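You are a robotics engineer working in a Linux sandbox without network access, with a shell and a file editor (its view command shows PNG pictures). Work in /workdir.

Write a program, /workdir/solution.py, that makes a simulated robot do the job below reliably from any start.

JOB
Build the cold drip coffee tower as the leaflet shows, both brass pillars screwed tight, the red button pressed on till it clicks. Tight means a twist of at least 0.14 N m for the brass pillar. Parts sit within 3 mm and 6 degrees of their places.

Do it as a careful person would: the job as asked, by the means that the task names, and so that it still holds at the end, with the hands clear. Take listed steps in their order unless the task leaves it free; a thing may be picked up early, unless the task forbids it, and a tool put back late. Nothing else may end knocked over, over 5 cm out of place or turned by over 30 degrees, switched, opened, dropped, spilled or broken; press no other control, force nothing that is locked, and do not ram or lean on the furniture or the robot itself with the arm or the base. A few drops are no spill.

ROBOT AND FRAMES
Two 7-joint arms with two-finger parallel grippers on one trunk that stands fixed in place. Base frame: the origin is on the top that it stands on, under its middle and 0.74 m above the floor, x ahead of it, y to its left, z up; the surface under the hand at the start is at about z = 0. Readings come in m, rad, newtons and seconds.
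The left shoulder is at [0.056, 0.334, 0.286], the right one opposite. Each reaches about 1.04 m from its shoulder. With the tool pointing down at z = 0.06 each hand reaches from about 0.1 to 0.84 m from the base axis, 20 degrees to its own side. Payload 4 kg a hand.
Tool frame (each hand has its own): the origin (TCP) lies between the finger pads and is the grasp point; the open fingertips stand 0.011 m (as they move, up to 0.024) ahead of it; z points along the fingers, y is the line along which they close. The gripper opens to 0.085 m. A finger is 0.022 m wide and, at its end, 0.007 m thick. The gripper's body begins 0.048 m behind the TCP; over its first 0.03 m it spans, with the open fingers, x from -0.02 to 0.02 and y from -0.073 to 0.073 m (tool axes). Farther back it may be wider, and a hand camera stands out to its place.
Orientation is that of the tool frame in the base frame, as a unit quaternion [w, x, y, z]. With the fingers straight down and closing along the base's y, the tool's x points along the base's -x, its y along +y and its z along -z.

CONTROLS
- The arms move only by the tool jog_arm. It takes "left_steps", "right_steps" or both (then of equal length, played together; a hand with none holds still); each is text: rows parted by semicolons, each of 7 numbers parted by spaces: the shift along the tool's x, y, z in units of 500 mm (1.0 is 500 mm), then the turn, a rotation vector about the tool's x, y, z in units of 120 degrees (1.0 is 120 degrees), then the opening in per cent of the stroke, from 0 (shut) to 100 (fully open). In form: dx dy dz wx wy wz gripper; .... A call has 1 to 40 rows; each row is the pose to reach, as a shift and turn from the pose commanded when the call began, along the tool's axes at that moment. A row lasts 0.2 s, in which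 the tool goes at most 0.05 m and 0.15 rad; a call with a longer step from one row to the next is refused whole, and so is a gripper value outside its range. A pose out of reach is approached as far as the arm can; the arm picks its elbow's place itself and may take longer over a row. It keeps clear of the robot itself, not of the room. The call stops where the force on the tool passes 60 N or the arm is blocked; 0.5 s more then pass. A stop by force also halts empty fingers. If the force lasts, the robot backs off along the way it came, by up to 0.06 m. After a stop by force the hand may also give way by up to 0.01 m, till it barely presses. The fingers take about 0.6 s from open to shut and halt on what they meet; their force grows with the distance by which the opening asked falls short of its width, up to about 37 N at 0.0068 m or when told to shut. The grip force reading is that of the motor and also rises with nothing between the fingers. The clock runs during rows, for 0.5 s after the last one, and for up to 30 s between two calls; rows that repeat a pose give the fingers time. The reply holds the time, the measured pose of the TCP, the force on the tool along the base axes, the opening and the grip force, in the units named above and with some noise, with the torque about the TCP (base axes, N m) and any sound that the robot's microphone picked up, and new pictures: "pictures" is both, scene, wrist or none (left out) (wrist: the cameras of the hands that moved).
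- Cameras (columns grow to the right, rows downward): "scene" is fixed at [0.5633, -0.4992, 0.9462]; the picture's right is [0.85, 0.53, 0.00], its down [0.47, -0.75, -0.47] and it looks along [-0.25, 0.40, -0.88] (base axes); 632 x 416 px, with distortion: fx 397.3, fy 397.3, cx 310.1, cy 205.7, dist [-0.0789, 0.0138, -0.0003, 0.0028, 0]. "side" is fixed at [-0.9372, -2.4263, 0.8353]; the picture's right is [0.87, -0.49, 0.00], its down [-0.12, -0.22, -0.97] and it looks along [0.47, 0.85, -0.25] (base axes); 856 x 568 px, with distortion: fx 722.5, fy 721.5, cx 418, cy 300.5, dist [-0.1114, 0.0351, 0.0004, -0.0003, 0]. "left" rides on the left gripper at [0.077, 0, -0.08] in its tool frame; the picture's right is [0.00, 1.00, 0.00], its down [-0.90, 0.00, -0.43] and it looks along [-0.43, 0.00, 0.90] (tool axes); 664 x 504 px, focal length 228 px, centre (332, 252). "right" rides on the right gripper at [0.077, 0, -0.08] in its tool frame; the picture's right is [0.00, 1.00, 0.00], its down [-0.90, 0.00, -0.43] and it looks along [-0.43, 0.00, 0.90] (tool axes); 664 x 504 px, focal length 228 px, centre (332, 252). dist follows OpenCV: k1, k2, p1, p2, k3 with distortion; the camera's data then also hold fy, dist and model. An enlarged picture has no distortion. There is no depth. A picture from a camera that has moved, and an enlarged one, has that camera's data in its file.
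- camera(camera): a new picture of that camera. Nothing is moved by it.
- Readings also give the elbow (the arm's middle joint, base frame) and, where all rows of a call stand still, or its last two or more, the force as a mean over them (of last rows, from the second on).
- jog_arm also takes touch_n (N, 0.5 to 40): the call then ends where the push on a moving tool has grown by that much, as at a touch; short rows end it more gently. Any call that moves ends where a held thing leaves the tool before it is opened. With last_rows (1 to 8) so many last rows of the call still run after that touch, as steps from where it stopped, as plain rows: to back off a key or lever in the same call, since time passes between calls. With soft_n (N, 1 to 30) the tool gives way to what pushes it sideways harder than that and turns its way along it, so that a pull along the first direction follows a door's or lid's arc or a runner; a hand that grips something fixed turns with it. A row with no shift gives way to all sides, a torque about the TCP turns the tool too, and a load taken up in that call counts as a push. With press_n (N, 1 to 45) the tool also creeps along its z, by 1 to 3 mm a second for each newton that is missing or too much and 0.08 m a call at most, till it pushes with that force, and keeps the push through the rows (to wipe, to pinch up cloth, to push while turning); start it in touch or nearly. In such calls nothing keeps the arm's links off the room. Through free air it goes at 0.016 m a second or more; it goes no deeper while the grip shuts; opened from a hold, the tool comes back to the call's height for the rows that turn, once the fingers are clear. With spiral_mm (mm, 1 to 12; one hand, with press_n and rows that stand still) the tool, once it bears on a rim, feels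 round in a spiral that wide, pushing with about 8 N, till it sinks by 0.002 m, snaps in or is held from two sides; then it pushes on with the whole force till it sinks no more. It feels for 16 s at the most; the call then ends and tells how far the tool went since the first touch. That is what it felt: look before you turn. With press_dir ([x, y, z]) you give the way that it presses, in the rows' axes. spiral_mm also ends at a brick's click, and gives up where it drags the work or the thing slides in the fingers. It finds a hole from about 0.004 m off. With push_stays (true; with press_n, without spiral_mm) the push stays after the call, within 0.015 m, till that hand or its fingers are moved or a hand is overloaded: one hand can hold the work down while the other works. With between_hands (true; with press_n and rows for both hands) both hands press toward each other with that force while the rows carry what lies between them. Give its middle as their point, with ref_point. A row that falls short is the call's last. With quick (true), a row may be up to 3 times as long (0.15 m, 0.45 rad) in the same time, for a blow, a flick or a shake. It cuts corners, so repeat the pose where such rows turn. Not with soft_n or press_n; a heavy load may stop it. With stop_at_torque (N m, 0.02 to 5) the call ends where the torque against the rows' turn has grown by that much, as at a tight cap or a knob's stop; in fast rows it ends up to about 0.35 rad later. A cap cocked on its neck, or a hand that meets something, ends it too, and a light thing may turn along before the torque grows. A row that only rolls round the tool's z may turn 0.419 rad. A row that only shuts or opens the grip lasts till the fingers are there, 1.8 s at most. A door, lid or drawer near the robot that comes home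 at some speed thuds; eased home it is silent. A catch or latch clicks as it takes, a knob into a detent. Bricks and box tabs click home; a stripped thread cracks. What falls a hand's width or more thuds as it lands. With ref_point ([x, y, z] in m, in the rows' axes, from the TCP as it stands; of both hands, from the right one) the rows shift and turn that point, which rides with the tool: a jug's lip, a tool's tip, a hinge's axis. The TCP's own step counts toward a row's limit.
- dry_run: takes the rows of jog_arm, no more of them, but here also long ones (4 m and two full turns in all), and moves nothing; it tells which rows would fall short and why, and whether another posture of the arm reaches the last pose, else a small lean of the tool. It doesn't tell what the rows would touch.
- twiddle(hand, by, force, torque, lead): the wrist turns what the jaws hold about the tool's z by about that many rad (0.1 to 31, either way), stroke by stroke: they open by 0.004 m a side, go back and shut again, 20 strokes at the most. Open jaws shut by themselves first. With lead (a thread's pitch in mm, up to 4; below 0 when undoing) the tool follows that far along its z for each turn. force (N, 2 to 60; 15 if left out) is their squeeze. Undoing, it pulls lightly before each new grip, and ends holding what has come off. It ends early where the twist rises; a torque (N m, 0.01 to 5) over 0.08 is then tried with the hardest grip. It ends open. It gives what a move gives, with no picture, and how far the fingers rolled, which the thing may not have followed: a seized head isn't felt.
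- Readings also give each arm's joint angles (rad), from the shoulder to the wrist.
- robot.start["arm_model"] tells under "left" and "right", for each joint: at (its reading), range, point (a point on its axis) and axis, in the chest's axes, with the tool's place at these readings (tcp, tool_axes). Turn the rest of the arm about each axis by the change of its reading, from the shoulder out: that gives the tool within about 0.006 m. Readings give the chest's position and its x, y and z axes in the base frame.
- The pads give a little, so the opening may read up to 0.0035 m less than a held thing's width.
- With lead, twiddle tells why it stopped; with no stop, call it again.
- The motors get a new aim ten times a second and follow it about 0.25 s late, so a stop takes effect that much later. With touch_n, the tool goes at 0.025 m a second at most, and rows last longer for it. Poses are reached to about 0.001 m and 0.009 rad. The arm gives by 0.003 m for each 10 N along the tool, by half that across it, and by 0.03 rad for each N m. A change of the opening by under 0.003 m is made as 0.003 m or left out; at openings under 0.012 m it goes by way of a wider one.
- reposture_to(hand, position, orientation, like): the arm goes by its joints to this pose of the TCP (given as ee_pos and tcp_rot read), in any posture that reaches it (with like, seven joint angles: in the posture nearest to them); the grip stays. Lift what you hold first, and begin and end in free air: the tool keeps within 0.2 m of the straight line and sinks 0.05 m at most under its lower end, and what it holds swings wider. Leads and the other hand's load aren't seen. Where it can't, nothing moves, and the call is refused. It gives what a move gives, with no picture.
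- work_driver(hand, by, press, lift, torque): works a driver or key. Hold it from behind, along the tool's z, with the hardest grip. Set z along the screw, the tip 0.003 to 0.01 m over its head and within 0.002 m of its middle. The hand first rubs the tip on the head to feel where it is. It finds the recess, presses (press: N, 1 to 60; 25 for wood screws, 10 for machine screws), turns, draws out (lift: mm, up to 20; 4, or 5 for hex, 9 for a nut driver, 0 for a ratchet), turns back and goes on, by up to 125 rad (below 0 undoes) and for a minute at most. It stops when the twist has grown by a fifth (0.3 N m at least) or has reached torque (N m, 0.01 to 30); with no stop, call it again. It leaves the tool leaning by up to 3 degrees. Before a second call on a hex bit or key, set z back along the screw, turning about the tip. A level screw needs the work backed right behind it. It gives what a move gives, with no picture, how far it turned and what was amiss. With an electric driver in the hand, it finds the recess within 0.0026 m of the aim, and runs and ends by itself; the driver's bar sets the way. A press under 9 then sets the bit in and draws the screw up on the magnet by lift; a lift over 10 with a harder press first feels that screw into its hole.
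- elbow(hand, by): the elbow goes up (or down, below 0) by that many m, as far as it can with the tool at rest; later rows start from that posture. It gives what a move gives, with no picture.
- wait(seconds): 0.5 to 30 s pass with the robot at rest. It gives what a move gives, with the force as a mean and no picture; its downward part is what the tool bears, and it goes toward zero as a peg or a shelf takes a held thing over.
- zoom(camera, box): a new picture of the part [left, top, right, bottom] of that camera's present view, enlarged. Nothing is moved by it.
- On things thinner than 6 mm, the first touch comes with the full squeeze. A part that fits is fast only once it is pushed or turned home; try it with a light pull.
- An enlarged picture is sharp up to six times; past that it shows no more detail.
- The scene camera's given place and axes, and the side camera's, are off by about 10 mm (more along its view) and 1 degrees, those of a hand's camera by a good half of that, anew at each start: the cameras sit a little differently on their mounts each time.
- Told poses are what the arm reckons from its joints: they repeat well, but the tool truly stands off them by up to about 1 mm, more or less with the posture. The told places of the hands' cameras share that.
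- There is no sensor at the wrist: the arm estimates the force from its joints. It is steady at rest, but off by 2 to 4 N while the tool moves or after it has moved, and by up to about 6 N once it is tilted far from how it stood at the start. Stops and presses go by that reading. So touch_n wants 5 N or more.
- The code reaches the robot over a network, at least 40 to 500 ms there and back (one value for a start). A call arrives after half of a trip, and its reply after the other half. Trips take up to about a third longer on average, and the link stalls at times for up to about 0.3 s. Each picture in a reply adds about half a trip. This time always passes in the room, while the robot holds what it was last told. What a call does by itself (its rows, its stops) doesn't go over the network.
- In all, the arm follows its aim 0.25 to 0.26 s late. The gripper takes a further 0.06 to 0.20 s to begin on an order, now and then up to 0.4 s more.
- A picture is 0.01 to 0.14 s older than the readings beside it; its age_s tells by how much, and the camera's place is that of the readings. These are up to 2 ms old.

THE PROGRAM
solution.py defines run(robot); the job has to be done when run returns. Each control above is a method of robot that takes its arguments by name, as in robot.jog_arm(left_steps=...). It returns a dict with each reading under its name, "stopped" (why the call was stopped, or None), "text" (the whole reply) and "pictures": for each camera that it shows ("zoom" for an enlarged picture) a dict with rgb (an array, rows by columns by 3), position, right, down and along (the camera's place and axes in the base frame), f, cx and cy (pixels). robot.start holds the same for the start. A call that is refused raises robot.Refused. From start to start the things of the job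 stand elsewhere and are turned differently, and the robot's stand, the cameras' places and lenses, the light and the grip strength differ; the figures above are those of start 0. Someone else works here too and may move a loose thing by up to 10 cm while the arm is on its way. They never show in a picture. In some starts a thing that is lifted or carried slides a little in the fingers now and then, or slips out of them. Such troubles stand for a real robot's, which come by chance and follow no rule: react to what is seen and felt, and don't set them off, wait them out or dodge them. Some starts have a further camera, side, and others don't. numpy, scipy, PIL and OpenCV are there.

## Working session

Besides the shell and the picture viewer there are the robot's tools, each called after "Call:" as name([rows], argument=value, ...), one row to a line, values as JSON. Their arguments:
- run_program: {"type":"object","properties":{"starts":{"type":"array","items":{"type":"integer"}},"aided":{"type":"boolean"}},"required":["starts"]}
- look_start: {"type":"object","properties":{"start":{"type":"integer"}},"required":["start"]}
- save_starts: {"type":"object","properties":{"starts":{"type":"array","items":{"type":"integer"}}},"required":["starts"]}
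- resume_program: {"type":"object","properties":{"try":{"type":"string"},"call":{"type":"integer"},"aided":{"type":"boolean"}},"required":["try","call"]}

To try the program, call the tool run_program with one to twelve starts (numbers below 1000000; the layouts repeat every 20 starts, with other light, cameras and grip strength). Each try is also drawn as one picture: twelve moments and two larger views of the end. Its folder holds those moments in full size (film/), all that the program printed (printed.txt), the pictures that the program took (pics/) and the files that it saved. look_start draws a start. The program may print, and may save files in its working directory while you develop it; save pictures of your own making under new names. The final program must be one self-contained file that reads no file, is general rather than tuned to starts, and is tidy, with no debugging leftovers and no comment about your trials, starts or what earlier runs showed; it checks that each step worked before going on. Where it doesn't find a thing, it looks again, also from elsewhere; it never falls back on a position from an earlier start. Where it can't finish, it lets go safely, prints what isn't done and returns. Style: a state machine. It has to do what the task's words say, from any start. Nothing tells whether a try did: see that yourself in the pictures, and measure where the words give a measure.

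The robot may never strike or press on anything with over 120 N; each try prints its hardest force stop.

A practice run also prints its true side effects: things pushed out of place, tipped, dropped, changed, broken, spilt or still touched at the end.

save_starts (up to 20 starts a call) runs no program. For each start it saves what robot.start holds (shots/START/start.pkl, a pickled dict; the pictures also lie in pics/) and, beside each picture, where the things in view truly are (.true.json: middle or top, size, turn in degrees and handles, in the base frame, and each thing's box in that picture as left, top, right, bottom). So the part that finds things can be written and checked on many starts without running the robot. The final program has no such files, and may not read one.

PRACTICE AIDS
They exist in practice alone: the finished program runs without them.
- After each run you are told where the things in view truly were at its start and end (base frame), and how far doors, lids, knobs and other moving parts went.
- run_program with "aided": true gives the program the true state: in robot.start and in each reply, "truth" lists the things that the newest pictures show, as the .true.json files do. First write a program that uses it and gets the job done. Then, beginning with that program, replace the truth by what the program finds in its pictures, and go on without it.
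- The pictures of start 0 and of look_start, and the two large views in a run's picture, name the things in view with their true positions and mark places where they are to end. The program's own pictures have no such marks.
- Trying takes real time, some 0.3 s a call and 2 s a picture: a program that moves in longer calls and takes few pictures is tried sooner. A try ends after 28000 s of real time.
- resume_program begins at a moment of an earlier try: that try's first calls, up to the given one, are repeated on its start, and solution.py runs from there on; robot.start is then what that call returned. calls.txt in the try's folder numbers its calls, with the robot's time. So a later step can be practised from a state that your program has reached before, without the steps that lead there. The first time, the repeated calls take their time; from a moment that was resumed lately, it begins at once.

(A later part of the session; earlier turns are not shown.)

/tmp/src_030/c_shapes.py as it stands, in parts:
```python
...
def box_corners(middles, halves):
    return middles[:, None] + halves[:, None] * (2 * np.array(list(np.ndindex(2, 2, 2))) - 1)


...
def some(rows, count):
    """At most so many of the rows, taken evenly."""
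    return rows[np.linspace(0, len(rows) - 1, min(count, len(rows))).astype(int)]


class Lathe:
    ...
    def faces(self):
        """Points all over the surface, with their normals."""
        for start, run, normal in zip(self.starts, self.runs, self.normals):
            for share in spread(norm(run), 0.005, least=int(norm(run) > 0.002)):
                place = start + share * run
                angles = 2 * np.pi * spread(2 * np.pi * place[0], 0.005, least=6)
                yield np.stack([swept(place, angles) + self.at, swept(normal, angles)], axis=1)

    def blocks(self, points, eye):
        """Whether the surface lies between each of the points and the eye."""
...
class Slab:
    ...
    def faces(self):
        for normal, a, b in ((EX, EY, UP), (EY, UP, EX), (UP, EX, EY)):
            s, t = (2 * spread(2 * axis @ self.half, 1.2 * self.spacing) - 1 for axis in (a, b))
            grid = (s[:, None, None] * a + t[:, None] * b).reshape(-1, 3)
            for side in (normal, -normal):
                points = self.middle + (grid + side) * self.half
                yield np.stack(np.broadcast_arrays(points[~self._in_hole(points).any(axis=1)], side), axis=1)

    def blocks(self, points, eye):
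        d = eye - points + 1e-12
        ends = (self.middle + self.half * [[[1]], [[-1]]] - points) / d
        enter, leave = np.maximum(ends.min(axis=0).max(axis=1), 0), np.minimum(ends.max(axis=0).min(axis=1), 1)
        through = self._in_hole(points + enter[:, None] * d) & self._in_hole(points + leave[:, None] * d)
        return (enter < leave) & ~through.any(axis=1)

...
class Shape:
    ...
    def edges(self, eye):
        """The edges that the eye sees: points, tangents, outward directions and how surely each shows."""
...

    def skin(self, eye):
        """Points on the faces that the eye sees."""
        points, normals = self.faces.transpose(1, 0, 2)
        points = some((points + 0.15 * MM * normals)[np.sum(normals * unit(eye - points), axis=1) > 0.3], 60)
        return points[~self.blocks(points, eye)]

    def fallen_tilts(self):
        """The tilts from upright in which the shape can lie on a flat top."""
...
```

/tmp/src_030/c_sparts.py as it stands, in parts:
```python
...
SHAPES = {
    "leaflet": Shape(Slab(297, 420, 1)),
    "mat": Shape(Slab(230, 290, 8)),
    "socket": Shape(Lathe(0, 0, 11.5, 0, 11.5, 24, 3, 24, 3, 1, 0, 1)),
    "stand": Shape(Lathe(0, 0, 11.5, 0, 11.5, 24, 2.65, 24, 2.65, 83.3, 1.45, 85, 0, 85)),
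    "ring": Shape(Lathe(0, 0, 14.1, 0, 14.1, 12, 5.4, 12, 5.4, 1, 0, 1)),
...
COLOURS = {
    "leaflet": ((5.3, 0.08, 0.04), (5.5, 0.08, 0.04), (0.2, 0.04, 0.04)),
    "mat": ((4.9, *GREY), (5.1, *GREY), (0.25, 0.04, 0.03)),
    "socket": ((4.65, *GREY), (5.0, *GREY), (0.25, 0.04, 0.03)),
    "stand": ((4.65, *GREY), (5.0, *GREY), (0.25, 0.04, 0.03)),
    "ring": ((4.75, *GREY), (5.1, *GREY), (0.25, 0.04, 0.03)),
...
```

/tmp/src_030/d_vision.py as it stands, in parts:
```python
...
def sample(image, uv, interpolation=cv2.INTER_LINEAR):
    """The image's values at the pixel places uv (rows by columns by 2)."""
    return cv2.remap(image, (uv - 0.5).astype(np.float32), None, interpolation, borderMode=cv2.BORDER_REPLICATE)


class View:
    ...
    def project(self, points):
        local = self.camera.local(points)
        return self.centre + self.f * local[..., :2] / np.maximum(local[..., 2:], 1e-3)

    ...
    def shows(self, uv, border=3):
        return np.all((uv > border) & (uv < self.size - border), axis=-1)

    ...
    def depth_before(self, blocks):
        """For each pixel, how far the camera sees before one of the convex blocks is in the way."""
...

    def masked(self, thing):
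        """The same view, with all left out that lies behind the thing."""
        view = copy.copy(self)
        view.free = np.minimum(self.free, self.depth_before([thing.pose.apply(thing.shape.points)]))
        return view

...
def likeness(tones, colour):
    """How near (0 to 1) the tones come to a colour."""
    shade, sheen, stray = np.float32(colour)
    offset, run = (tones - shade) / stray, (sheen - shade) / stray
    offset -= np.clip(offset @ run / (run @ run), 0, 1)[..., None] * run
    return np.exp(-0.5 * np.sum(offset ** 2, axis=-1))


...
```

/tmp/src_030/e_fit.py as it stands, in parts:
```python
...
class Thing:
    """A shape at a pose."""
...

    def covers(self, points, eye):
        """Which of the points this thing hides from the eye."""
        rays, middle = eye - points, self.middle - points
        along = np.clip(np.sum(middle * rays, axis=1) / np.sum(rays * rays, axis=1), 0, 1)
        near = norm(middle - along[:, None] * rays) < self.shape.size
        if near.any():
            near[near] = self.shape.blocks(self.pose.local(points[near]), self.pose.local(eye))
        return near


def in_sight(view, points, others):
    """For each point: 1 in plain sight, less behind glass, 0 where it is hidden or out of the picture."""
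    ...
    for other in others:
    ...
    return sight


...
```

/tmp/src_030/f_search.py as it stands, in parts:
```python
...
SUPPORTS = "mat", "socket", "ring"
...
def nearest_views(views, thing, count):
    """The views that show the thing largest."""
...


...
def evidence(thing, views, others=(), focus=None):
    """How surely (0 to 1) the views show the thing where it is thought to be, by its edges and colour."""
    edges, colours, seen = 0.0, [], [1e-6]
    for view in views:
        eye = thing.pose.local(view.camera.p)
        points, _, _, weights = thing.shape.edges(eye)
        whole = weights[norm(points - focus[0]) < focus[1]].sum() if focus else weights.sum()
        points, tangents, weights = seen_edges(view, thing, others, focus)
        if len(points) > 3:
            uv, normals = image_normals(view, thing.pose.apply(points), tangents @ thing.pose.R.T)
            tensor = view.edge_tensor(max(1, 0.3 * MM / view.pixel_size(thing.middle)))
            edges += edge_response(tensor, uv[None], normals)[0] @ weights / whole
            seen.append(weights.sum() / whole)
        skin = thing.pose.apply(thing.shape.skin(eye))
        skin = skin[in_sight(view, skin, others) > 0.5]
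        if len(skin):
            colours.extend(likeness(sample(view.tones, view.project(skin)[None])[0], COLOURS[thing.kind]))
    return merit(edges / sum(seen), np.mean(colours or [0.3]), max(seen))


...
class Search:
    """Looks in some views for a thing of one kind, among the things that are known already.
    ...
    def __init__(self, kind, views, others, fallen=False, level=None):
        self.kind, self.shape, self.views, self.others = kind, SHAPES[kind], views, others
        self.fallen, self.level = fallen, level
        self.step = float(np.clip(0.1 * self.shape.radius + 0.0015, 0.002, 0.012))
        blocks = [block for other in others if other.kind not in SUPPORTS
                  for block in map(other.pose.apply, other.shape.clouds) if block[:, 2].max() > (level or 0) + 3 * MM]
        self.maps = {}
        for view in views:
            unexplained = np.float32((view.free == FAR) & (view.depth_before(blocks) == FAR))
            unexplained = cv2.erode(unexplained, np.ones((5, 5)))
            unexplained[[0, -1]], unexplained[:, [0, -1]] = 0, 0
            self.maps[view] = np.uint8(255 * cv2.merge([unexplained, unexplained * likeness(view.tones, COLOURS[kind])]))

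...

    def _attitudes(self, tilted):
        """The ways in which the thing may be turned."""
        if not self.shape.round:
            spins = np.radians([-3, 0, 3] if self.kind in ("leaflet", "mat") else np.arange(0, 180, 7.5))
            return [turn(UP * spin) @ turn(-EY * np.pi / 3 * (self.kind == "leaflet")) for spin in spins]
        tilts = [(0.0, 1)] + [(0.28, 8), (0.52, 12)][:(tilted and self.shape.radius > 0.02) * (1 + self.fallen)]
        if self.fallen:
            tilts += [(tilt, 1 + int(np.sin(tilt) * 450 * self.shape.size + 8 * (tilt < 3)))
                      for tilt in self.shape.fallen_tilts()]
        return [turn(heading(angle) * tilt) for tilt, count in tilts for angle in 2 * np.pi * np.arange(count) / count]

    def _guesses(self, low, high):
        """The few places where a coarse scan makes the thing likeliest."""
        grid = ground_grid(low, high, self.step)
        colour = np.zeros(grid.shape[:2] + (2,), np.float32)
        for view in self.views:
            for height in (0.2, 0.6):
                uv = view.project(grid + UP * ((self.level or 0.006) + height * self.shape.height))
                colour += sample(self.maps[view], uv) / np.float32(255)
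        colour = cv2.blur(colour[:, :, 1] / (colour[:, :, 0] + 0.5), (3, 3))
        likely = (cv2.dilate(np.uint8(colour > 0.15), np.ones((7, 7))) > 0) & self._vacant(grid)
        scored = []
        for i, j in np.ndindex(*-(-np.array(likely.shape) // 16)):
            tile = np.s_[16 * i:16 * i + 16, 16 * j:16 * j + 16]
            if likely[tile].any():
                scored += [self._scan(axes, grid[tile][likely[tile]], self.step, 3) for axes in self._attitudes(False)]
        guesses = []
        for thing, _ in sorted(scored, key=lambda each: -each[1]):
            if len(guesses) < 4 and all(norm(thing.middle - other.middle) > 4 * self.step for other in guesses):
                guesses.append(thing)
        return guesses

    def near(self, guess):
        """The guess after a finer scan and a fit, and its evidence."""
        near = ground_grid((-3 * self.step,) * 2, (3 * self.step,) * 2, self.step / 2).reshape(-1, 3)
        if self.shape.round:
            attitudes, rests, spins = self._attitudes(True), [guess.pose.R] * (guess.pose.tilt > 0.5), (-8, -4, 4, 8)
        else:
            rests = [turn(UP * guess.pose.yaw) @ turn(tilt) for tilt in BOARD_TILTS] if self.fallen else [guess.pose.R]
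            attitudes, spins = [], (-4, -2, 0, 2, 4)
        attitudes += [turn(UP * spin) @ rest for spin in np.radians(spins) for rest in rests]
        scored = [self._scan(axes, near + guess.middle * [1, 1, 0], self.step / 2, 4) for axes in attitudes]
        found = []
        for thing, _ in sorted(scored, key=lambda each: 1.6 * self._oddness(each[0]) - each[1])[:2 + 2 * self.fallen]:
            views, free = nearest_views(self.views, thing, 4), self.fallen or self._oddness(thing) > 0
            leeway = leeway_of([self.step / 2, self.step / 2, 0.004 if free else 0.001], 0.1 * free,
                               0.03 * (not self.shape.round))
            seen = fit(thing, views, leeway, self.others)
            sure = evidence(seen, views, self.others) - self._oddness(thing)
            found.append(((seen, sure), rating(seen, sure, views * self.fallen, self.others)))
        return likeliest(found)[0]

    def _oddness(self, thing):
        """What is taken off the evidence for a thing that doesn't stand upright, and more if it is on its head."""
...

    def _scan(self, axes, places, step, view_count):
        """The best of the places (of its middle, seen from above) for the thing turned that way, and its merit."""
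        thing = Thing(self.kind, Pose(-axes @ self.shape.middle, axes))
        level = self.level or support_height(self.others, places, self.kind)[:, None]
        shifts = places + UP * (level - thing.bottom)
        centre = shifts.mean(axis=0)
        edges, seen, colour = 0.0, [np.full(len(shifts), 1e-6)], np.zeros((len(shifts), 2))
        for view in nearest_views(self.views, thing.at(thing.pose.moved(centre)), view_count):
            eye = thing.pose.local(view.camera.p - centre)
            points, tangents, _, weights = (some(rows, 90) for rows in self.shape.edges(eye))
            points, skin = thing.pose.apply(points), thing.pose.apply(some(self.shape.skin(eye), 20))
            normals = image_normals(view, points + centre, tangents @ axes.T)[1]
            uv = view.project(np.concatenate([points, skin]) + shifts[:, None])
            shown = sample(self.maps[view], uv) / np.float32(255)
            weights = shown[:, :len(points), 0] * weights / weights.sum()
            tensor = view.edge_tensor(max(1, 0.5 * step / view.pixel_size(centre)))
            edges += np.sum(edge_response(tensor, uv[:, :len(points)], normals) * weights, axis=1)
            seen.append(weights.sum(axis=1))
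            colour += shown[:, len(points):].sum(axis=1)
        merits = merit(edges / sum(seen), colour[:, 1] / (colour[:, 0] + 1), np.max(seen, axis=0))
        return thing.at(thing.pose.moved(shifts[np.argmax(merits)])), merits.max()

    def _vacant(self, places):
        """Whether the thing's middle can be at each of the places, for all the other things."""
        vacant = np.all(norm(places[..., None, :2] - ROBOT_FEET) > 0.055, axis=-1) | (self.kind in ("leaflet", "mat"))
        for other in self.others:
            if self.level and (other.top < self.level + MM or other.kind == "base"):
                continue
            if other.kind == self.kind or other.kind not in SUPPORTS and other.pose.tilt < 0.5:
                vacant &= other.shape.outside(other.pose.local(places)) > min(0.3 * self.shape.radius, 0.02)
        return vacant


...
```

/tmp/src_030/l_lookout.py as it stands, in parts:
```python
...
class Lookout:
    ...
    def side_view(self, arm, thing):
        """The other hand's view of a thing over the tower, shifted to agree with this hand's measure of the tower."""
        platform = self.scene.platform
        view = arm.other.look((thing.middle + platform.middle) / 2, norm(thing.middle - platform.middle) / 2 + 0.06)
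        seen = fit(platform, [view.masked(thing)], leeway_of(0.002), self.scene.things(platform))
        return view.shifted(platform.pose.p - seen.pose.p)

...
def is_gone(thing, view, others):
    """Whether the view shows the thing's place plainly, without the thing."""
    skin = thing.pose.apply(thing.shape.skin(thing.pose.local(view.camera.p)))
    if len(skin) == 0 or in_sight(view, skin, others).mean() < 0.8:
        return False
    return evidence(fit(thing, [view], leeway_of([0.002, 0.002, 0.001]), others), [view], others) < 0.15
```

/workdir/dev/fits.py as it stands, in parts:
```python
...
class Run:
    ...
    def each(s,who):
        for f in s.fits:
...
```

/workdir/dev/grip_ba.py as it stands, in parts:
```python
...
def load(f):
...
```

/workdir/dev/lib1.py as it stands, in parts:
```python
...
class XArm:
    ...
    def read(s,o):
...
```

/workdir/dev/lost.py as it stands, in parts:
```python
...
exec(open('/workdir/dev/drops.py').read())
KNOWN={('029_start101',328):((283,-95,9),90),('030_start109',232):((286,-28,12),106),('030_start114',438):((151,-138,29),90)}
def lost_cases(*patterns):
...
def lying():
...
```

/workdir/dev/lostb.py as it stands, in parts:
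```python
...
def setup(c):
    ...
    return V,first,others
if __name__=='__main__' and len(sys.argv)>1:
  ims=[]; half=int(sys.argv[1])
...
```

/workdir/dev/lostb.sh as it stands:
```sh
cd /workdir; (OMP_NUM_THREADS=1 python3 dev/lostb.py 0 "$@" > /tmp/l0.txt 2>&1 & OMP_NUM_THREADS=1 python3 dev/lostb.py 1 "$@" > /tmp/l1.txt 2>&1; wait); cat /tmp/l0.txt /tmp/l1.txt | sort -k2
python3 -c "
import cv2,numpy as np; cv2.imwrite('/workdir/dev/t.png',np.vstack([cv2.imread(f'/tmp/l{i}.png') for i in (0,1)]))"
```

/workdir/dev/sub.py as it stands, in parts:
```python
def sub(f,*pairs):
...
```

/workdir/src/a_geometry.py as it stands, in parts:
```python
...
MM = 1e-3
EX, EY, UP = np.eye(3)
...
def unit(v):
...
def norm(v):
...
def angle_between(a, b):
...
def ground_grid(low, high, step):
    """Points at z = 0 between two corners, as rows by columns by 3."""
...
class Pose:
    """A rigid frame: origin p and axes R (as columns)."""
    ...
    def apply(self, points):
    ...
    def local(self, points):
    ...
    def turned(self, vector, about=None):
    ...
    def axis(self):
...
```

View /workdir/dev/t.png

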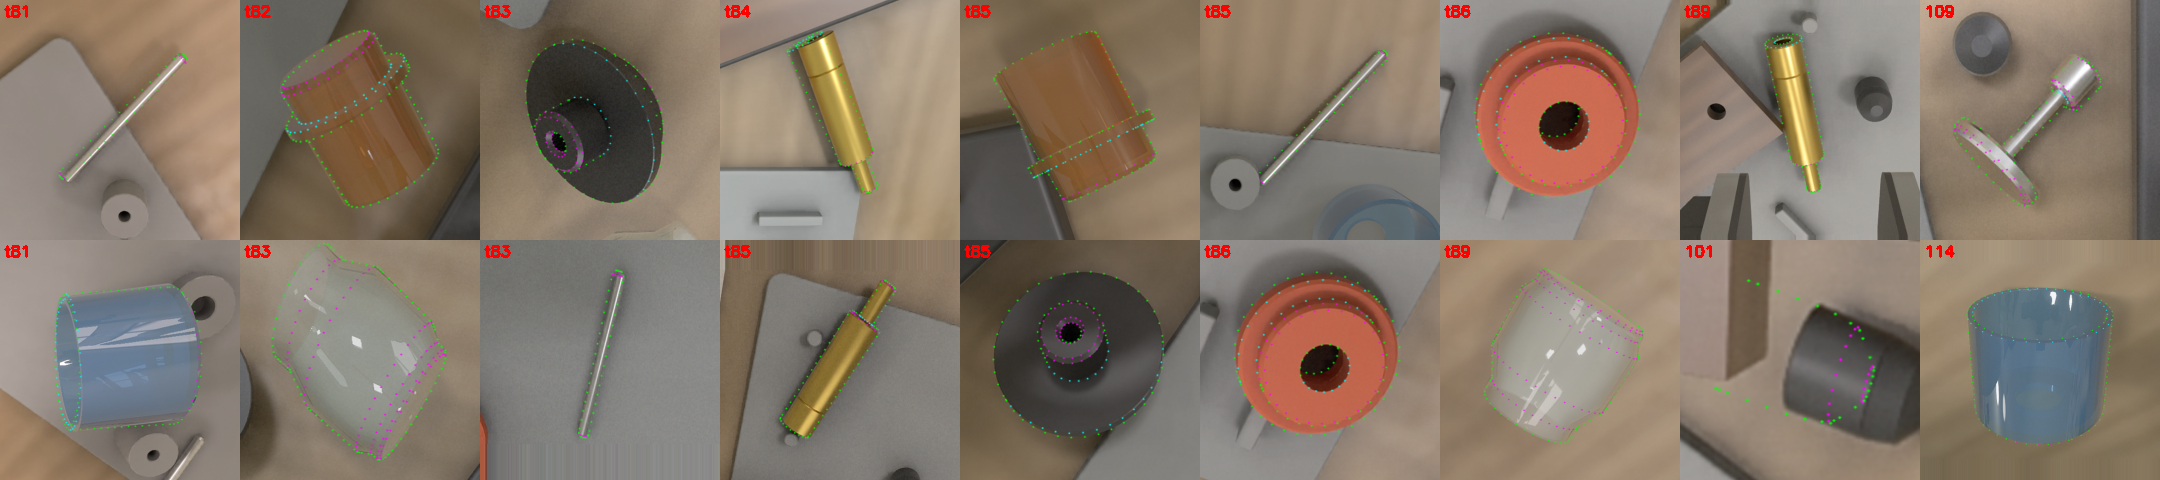

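```bash
cd /workdir && sed -i "s/(283,-95,9),90/(292,-91,9),90/" dev/lost.py && cat > /tmp/c.py <<'E'
exec(open('/workdir/dev/lostb.py').read().split("if __name__")[0])
C={**pickle.load(open('/tmp/cands0.pkl','rb')),**pickle.load(open('/tmp/cands1.pkl','rb'))}
def contrast(thing,views,others,k=.06,inn=2.,out=2.):
    tot=[];W=[]
    for view in views:
        eye=thing.pose.local(view.camera.p); points,tangents,outward,weights=thing.shape.edges(eye)
        across=unit(np.cross(tangents,eye-points)); across*=np.sign(np.sum(across*outward,axis=1))[:,None]
        inside,outside=points-inn*MM*across,points+out*MM*across
        rim=(weights==1)&~thing.shape.blocks(eye+2*(outside-eye),eye)
        if not rim.any(): continue
        inside,outside=thing.pose.apply(inside[rim]),thing.pose.apply(outside[rim]); w=in_sight(view,thing.pose.apply(points[rim]),others)
        a,b=sample(view.tones,view.project(np.stack([inside,outside])))
        d=np.sum(((a-b)*[.4,1,1])**2,axis=1)/k**2; s=d/(1+d)
        tot.append(s@w/len(w)); W.append(w.mean())
    return np.array(tot)/np.maximum(W,1e-6),np.array(W)
for k,c in enumerate(lying()):
    V,first,others=setup(c); out=f'{c.R.d[-3:]} {c.kind:8s}'
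    for i,(p,R) in enumerate(C[k]):
        t=Thing(c.kind,Pose(p,R)); T=Thing(c.kind,Pose(*C[k][0]))
        if i and norm(t.middle-T.middle)<.005 and angle_between(t.pose.axis,T.pose.axis)<.2: continue
        vs=nearest_views(first,t,4); e=evidence(t,vs,others); s,W=contrast(t,vs,others,.04)
        out+=' | %s ev%.2f con%.2f'%('f' if i else 'T',e,s@W/W.sum() if len(s) else 0)
    print(out)
E
python3 /tmp/c.py
```

```text
t81 rod      | T ev0.27 con0.65 | f ev0.37 con0.61 | f ev0.36 con0.60 | f ev0.36 con0.62
t81 tank     | T ev0.35 con0.90 | f ev0.15 con0.65 | f ev0.08 con0.27
t82 chamber  | T ev0.41 con0.93 | f ev0.17 con0.70 | f ev0.17 con0.70 | f ev0.16 con0.54
t83 carafe   | T ev0.27 con0.67 | f ev0.30 con0.66 | f ev0.34 con0.68 | f ev0.33 con0.67
t83 seat     | T ev0.50 con0.98 | f ev0.10 con0.49 | f ev0.07 con0.46
t83 rod      | T ev0.37 con0.72 | f ev0.28 con0.70 | f ev0.41 con0.76 | f ev0.43 con0.75 | f ev0.40 con0.71
t84 pillar   | T ev0.54 con0.94 | f ev0.60 con0.93 | f ev0.29 con0.67
t85 pillar   | T ev0.46 con0.98 | f ev0.44 con0.95 | f ev0.44 con0.95 | f ev0.33 con0.91
t85 chamber  | T ev0.40 con0.94 | f ev0.19 con0.58 | f ev0.20 con0.58 | f ev0.09 con0.42 | f ev0.14 con0.46
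t85 seat     | T ev0.56 con0.89 | f ev0.17 con0.35 | f ev0.16 con0.43
t85 rod      | T ev0.61 con0.91 | f ev0.63 con0.94 | f ev0.42 con0.73 | f ev0.31 con0.63 | f ev0.43 con0.71
t86 collar   | T ev0.63 con0.99 | f ev0.68 con0.95 | f ev0.68 con0.95 | f ev0.67 con0.92 | f ev0.59 con0.85
t86 collar   | T ev0.75 con0.99 | f ev0.80 con0.98 | f ev0.80 con0.98 | f ev0.71 con0.92 | f ev0.80 con0.98
t89 carafe   | T ev0.37 con0.75 | f ev0.18 con0.27 | f ev0.21 con0.44
t89 pillar   | T ev0.63 con0.99 | f ev0.24 con0.84 | f ev0.42 con0.75 | f ev0.35 con0.91
101 finial   | T ev0.14 con0.60 | f ev0.67 con0.97 | f ev0.28 con0.81 | f ev0.28 con0.74 | f ev0.22 con0.71
109 filter   | T ev0.23 con0.75 | f ev0.29 con0.64 | f ev0.30 con0.52 | f ev0.18 con0.63
114 tank     | T ev0.67 con0.96 | f ev0.06 con0.24 | f ev0.10 con0.30 | f ev0.13 con0.52
```

```bash
cd /workdir && cat > /tmp/c.py <<'E'
exec(open('/workdir/dev/lostb.py').read().split("if __name__")[0])
C={**pickle.load(open('/tmp/cands0.pkl','rb')),**pickle.load(open('/tmp/cands1.pkl','rb'))}
def contrast(thing,views,others,k=.06,inn=2.,out=2.):
    S=[];W=[];D=[];L=[]
    for view in views:
        eye=thing.pose.local(view.camera.p); points,tangents,outward,weights=thing.shape.edges(eye)
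        across=unit(np.cross(tangents,eye-points)); across*=np.sign(np.sum(across*outward,axis=1))[:,None]
        inside,outside=points-inn*MM*across,points+out*MM*across
        rim=(weights==1)&~thing.shape.blocks(eye+2*(outside-eye),eye)
        rim&=in_sight(view,thing.pose.apply(points+.3*MM*outward),others)>.5
        if not rim.any(): continue
        inside,outside=thing.pose.apply(inside[rim]),thing.pose.apply(outside[rim])
        a,b=sample(view.tones,view.project(np.stack([inside,outside])))
        d=np.sum(((a-b)*[.4,1,1])**2,axis=1)/k**2; S+=list(d/(1+d)); D+=list((a-b)*[.4,1,1]/k/np.sqrt(1+d)[:,None]); L+=list(likeness(a,COLOURS[thing.kind])-likeness(b,COLOURS[thing.kind]))
    if not S: return 0,0,0
    S=np.sort(S); return S[:len(S)//2].mean(),norm(np.mean(D,axis=0)),np.mean(L)
for k,c in enumerate(lying()):
    if c.kind in('collar','seat','finial'): continue
    V,first,others=setup(c); out=f'{c.R.d[-3:]} {c.kind:8s}'
    for i,(p,R) in enumerate(C[k]):
        t=Thing(c.kind,Pose(p,R)); T=Thing(c.kind,Pose(*C[k][0]))
        if i and norm(t.middle-T.middle)<.005 and abs(t.pose.axis@T.pose.axis)>.98: continue
        vs=nearest_views(first,t,4); e=evidence(t,vs,others); em=[evidence(t,[v],others) for v in vs if v.shows(v.project(t.middle),15)]
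        out+=' | %s ev%.2f min%.2f lo%.2f D%.2f L%.2f'%('f' if i else 'T',e,min(em or [0]),*contrast(t,vs,others,.04))
    print(out)
E
python3 /tmp/c.py
```

```text
t81 rod      | T ev0.27 min-0.10 lo0.37 D0.47 L0.26 | f ev0.37 min0.00 lo0.26 D0.70 L0.45 | f ev0.36 min0.00 lo0.29 D0.70 L0.36 | f ev0.36 min0.00 lo0.31 D0.70 L0.37
t81 tank     | T ev0.35 min0.14 lo0.84 D0.77 L0.56 | f ev0.15 min-0.01 lo0.38 D0.22 L0.07 | f ev0.08 min0.01 lo0.03 D0.16 L0.05
t82 chamber  | T ev0.41 min0.37 lo0.90 D0.87 L0.55 | f ev0.17 min0.13 lo0.47 D0.54 L0.28 | f ev0.17 min0.13 lo0.47 D0.54 L0.28 | f ev0.16 min0.16 lo0.21 D0.30 L0.04
t83 carafe   | T ev0.27 min0.27 lo0.55 D0.68 L0.31 | f ev0.30 min0.30 lo0.50 D0.62 L0.29 | f ev0.34 min0.35 lo0.40 D0.49 L0.18 | f ev0.33 min0.31 lo0.38 D0.49 L0.27
t83 rod      | T ev0.37 min0.00 lo0.54 D0.53 L0.08 | f ev0.28 min0.17 lo0.51 D0.66 L-0.01 | f ev0.41 min0.00 lo0.54 D0.40 L0.05 | f ev0.43 min0.06 lo0.64 D0.40 L0.03 | f ev0.40 min0.00 lo0.57 D0.33 L0.05
t84 pillar   | T ev0.54 min0.01 lo0.93 D0.70 L0.44 | f ev0.60 min0.02 lo0.90 D0.88 L0.53 | f ev0.29 min0.01 lo0.39 D0.30 L0.13
t85 pillar   | T ev0.46 min0.00 lo0.96 D0.93 L0.70 | f ev0.44 min0.00 lo0.91 D0.65 L0.33 | f ev0.44 min0.00 lo0.91 D0.65 L0.33 | f ev0.33 min0.00 lo0.83 D0.59 L0.24
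t85 chamber  | T ev0.40 min0.25 lo0.90 D0.89 L0.53 | f ev0.19 min0.16 lo0.21 D0.27 L0.21 | f ev0.20 min0.18 lo0.21 D0.29 L0.21 | f ev0.09 min0.06 lo0.09 D0.09 L0.09 | f ev0.14 min0.12 lo0.14 D0.15 L0.12
t85 rod      | T ev0.61 min0.00 lo0.85 D0.80 L0.41 | f ev0.63 min0.00 lo0.91 D0.92 L0.60 | f ev0.42 min0.00 lo0.51 D0.72 L0.39 | f ev0.31 min0.31 lo0.42 D0.12 L0.10 | f ev0.43 min0.07 lo0.49 D0.75 L-0.08
t89 carafe   | T ev0.37 min0.35 lo0.66 D0.78 L0.39 | f ev0.18 min0.11 lo0.02 D0.10 L0.06 | f ev0.21 min0.10 lo0.08 D0.19 L0.05
t89 pillar   | T ev0.63 min0.00 lo0.98 D0.93 L0.73 | f ev0.24 min0.01 lo0.67 D0.36 L0.19 | f ev0.42 min0.00 lo0.50 D0.67 L0.53 | f ev0.35 min0.01 lo0.82 D0.75 L0.41
109 filter   | T ev0.23 min0.22 lo0.56 D0.36 L0.30 | f ev0.29 min0.29 lo0.45 D0.44 L0.24 | f ev0.30 min0.30 lo0.12 D0.41 L0.35 | f ev0.18 min0.18 lo0.45 D0.26 L0.23
114 tank     | T ev0.67 min0.64 lo0.94 D0.96 L0.35 | f ev0.06 min0.04 lo0.04 D0.04 L-0.01 | f ev0.10 min0.08 lo0.06 D0.11 L0.06 | f ev0.13 min0.08 lo0.20 D0.23 L-0.03
```

```bash
cd /workdir && cat > /tmp/d.py <<'E'
exec(open('/workdir/dev/lostb.py').read().split("if __name__")[0])
C={**pickle.load(open('/tmp/cands0.pkl','rb')),**pickle.load(open('/tmp/cands1.pkl','rb'))}
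for k,c in enumerate(lying()):
    if (c.R.d[-3:],c.kind) not in(('t85','chamber'),('t83','rod'),('t83','carafe'),('t85','pillar')): continue
    V,first,others=setup(c); T=Thing(c.kind,Pose(*C[k][0])); S=Search(c.kind,first,others,True)
    print(c.kind,T.middle,T.pose.axis,T.bottom,'vacant',S._vacant(T.middle),'step',S.step,np.degrees(S.shape.fallen_tilts()),len(S._attitudes(False)))
    near = ground_grid((-3 * S.step,) * 2, (3 * S.step,) * 2, S.step / 2).reshape(-1, 3)+T.middle*[1,1,0]
    r=[S._scan(a,near,S.step/2,4) for a in S._attitudes(True)+[T.pose.R]]; print('  true attitude %.2f'%r[-1][1],r[-1][0].middle)
    for t,m in sorted(r[:-1],key=lambda e:-e[1])[:5]: print('   %.2f'%m,t.middle,t.pose.axis,'off %.0f'%np.degrees(angle_between(t.pose.axis,T.pose.axis)))
E
python3 /tmp/d.py
```

```text
carafe [ 0.198 -0.008  0.028] [-0.5   -0.866  0.012] -0.00010780545817087178 vacant True step 0.0043 [180.  90.] 27
  true attitude 0.29 [ 0.198 -0.008  0.028]
   0.31 [ 0.204 -0.006  0.036] [0.43  0.248 0.868] off 115
   0.31 [ 0.198 -0.01   0.036] [0.248 0.43  0.868] off 119
   0.29 [ 0.202 -0.006  0.033] [ 0.276 -0.     0.961] off 97
   0.29 [ 0.198 -0.008  0.028] [-0.482 -0.876 -0.   ] off 1
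   0.28 [ 0.198 -0.004  0.036] [ 0.497 -0.     0.868] off 104
rod [ 0.354 -0.175  0.011] [ 0.342 -0.94   0.013] 0.007527873644219795 vacant True step 0.002 [90.] 29
  true attitude 0.38 [ 0.353 -0.176  0.011]
   0.39 [ 0.354 -0.169  0.051] [0. 0. 1.] off 89
   0.34 [ 0.354 -0.178  0.011] [ 0.223 -0.975  0.   ] off 7
   0.34 [ 0.357 -0.176  0.011] [-0.223  0.975  0.   ] off 173
   0.33 [ 0.356 -0.178  0.011] [ 0.434 -0.901  0.   ] off 6
   0.32 [ 0.356 -0.178  0.011] [-0.434  0.901  0.   ] off 174
pillar [0.454 0.2   0.017] [-0.342 -0.939 -0.04 ] 0.006920271236728028 vacant True step 0.0024000000000000002 [90.] 29
  true attitude 0.49 [0.454 0.202 0.018]
   0.40 [0.455 0.2   0.017] [-0.223 -0.975  0.   ] off 7
   0.39 [0.457 0.199 0.017] [-0.434 -0.901  0.   ] off 6
   0.35 [0.458 0.205 0.052] [0. 0. 1.] off 92
   0.34 [0.454 0.202 0.017] [0.434 0.901 0.   ] off 174
   0.30 [0.452 0.202 0.017] [0.223 0.975 0.   ] off 173
chamber [0.349 0.001 0.024] [ 0.988 -0.005 -0.156] -0.00039759533939339245 vacant True step 0.004100000000000001 [180.     65.376  98.366] 47
  true attitude 0.44 [0.349 0.001 0.025]
   0.29 [0.343 0.011 0.025] [ 0.    -0.989 -0.145] off 88
   0.27 [0.349 0.007 0.032] [0.248 0.43  0.868] off 84
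   0.26 [0.345 0.007 0.03 ] [0.    0.276 0.961] off 99
   0.25 [0.347 0.011 0.025] [-0.267 -0.953 -0.145] off 104
   0.25 [0.347 0.013 0.032] [0.    0.497 0.868] off 98
```

```bash
cd /workdir && cat > /tmp/e.py <<'E'
exec(open('dev/sub.py').read())
sub('src/d_vision.py','''    def masked(self, thing):
        """The same view, with all left out that lies behind the thing."""
        view = copy.copy(self)
        view.free = np.minimum(self.free, self.depth_before([thing.pose.apply(thing.shape.points)]))
''','''    def masked(self, blocks):
        """The same view, with all left out that lies behind the convex blocks."""
        view = copy.copy(self)
        view.free = np.minimum(self.free, self.depth_before(blocks))
''')
sub('src/l_lookout.py','[view.masked(thing)]','[view.masked([thing.pose.apply(thing.shape.points)])]')
sub('src/c_shapes.py','''    def skin(self, eye):
        """Points on the faces that the eye sees."""
        points, normals = self.faces.transpose(1, 0, 2)
        points = some((points + 0.15 * MM * normals)[np.sum(normals * unit(eye - points), axis=1) > 0.3], 60)
''','''    def skin(self, eye, facing=0.3):
        """Points on the faces that the eye sees, and that face it by at least that cosine."""
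        points, normals = self.faces.transpose(1, 0, 2)
        points = some((points + 0.15 * MM * normals)[np.sum(normals * unit(eye - points), axis=1) > facing], 60)
''')
sub('src/e_fit.py','''    def covers(self, points, eye):''','''    def skin(self, eye):
        """Points where its colour shows. The flanks of a lying thing are left out: they may mirror the table."""
        return self.pose.apply(self.shape.skin(self.pose.local(eye), 0.65 if abs(self.pose.axis[2]) < 0.5 else 0.3))

    def covers(self, points, eye):''')
sub('src/l_lookout.py','thing.pose.apply(thing.shape.skin(thing.pose.local(view.camera.p)))','thing.skin(view.camera.p)')
sub('src/f_search.py','''        eye = thing.pose.local(view.camera.p)
        points, _, _, weights = thing.shape.edges(eye)
''','''        points, _, _, weights = thing.shape.edges(thing.pose.local(view.camera.p))
''','''        skin = thing.pose.apply(thing.shape.skin(eye))
''','''        skin = thing.skin(view.camera.p)
''','''            eye = thing.pose.local(view.camera.p - centre)
            points, tangents, _, weights = (some(rows, 90) for rows in self.shape.edges(eye))
            points, skin = thing.pose.apply(points), thing.pose.apply(some(self.shape.skin(eye), 20))
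''','''            eye = view.camera.p - centre
            points, tangents, _, weights = (some(rows, 90) for rows in self.shape.edges(thing.pose.local(eye)))
            points, skin = thing.pose.apply(points), some(thing.skin(eye), 20)
''','''        self.kind, self.shape, self.views, self.others = kind, SHAPES[kind], views, others
        self.fallen, self.level = fallen, level
''','''        self.kind, self.shape, self.others, self.fallen, self.level = kind, SHAPES[kind], others, fallen, level
        self.views = [view.masked(mat_rims(others)) for view in views] if fallen else views
''','''        for view in views:
            unexplained''','''        for view in self.views:
            unexplained''','''    def _attitudes(self, tilted):
        """The ways in which the thing may be turned."""''','''    def _attitudes(self, finely):
        """The ways in which the thing may be turned. The rod stands only where something holds it."""''',
'''        tilts = [(0.0, 1)] + [(0.28, 8), (0.52, 12)][:(tilted and self.shape.radius > 0.02) * (1 + self.fallen)]
        if self.fallen:
            tilts += [(tilt, 1 + int(np.sin(tilt) * 450 * self.shape.size + 8 * (tilt < 3)))
''','''        tilts = [] if self.kind == "rod" and self.fallen and not self.level else [(0.0, 1)]
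        tilts += [(0.28, 8), (0.52, 12)][:(finely and self.shape.radius > 0.02) * (1 + self.fallen)]
        if self.fallen:
            tilts += [(tilt, 1 + (1 + finely) * int(np.sin(tilt) * 450 * self.shape.size + 8 * (tilt < 3)))
''','''        found = []
        for thing, _ in sorted(scored, key=lambda each: 1.6 * self._oddness(each[0]) - each[1])[:2 + 2 * self.fallen]:
''','''        found, scored = [], sorted(scored, key=lambda each: 1.6 * self._oddness(each[0]) - each[1])
        for thing in [thing for thing, _ in scored[:2 + 2 * self.fallen]] + [guess] * self.fallen:
''','''            if other.kind == self.kind or other.kind not in SUPPORTS and other.pose.tilt < 0.5:
                vacant &= other.shape.outside(other.pose.local(places)) > min(0.3 * self.shape.radius, 0.02)
        return vacant
''','''            local = other.pose.local(places)
            if other.kind == self.kind or other.kind not in SUPPORTS and other.pose.tilt < 0.5:
                vacant &= other.shape.outside(local) > min(0.3 * self.shape.radius, 0.02)
            elif other.kind == "leaflet" and self.fallen:
                vacant &= (np.abs(local[..., 1]) > other.shape.bodies[0].half[1] + 0.02) | (local[..., 2] > 0)
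        return vacant


def mat_rims(things):
    """Thin blocks along the edges of the mats."""
    half = SHAPES["mat"].bodies[0].half
    sides = np.array([EX, -EX, EY, -EY])
    rims = box_corners((sides + UP) * half, (1 - np.abs(sides)) * half + 3 * MM * (EX + EY))
    return [mat.pose.apply(rim) for mat in things if mat.kind == "mat" for rim in rims]
''')
E
python3 /tmp/e.py && bash dev/lostb.sh
```

```text
t83 carafe 90:  ?0.27[e0.30 c0.75] close(0.25 d2 t89)  f0.21[e0.24 c0.60]  f0.27[e0.38 c0.68]  f0.14[e0.17 c0.59] 9s
t89 carafe 90:  T0.35[e0.38 c0.86] close(0.35 d1 t91)  T0.35[e0.38 c0.85]  f0.14[e0.19 c0.56]  f0.15[e0.21 c0.42] 17s
t85 chamber 98:  T0.21[e0.24 c0.60] close(0.44 d2 t98)  T0.42[e0.45 c0.86]  ?0.08[e0.11 c0.55]  ?0.13[e0.16 c0.59] close(0.44 d2 t98) 17s
t82 chamber 98:  T0.43[e0.46 c0.80] close(0.49 d3 t99)  ?0.11[e0.15 c0.60]  ?0.15[e0.19 c0.70]  f0.20[e0.43 c0.17] 12s
t86 collar 164:  ?0.64[e0.66 c0.67] close(0.61 d4 t16)  ?0.64[e0.66 c0.67]  ?0.71[e0.73 c0.73]  ?0.76[e0.79 c0.76] close(0.75 d9 t18) 8s
t86 collar 164:  ?0.65[e0.69 c0.65] close(0.62 d2 t16)  ?0.65[e0.69 c0.65]  ?0.69[e0.73 c0.69]  ?0.52[e0.57 c0.65] close(0.60 d1 t17) 9s
109 filter 106:  T0.30[e0.34 c0.56] close(0.32 d2 t106)  f0.17[e0.14 c0.58]  f0.23[e0.24 c0.78] 9s
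101 finial 90:  T0.66[e0.69 c0.79] close(0.63 d3 t88)  T0.64[e0.67 c0.84]  T0.65[e0.68 c0.79]  f0.11[e0.23 c0.17] 5s
t84 pillar 87:  T0.62[e0.65 c0.76] close(0.64 d1 t88)  ?0.59[e0.62 c0.77]  ?0.34[e0.37 c0.60]  ?0.58[e0.61 c0.73] close(0.61 d21 t89) 22s
t89 pillar 90:  T0.56[e0.59 c0.65] close(0.56 d4 t87)  f0.27[e0.33 c0.37]  ?0.38[e0.42 c0.57]  T0.49[e0.52 c0.62] close(0.56 d3 t89) 24s
t85 pillar 90:  f0.44[e0.44 c0.72]  T0.47[e0.51 c0.76] close(0.49 d2 t93)  f0.44[e0.44 c0.72]  f0.18[e0.25 c0.29] 23s
t81 rod 90:  T0.28[e0.32 c0.81] close(0.45 d3 t90)  T0.32[e0.35 c0.90]  f0.33[e0.47 c0.35]  f0.13[e0.09 c0.90] 18s
t83 rod 90:  T0.37[e0.40 c0.89] close(0.37 d4 t89)  f0.17[e0.20 c0.82]  f0.31[e0.34 c0.67]  f0.21[e0.22 c0.76] 20s
t85 rod 99:  T0.56[e0.63 c0.81] close(0.56 d7 t94)  f0.31[e0.34 c0.59]  f0.46[e0.33 c0.72]  f0.30[e0.33 c0.67] 26s
t83 seat 36:  T0.46[e0.63 c0.36] close(0.50 d3 t36)  f0.02[e0.02 c0.31] 14s
t85 seat 36:  T0.53[e0.56 c0.74] close(0.64 d2 t36)  f0.17[e0.21 c0.48]  T0.52[e0.55 c0.72]  f0.14[e0.20 c0.43] 16s
t81 tank 90:  T0.38[e0.46 c0.48] close(0.44 d1 t91)  ?0.13[e0.20 c0.36]  T0.27[e0.36 c0.40]  f0.04[e0.10 c0.18] 8s
114 tank 90:  T0.63[e0.66 c0.59] close(0.63 d1 t90)  f0.07[e0.15 c0.25]  f0.17[e0.26 c0.34]  ?0.13[e0.17 c0.39] close(0.63 d1 t90) 12s
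```

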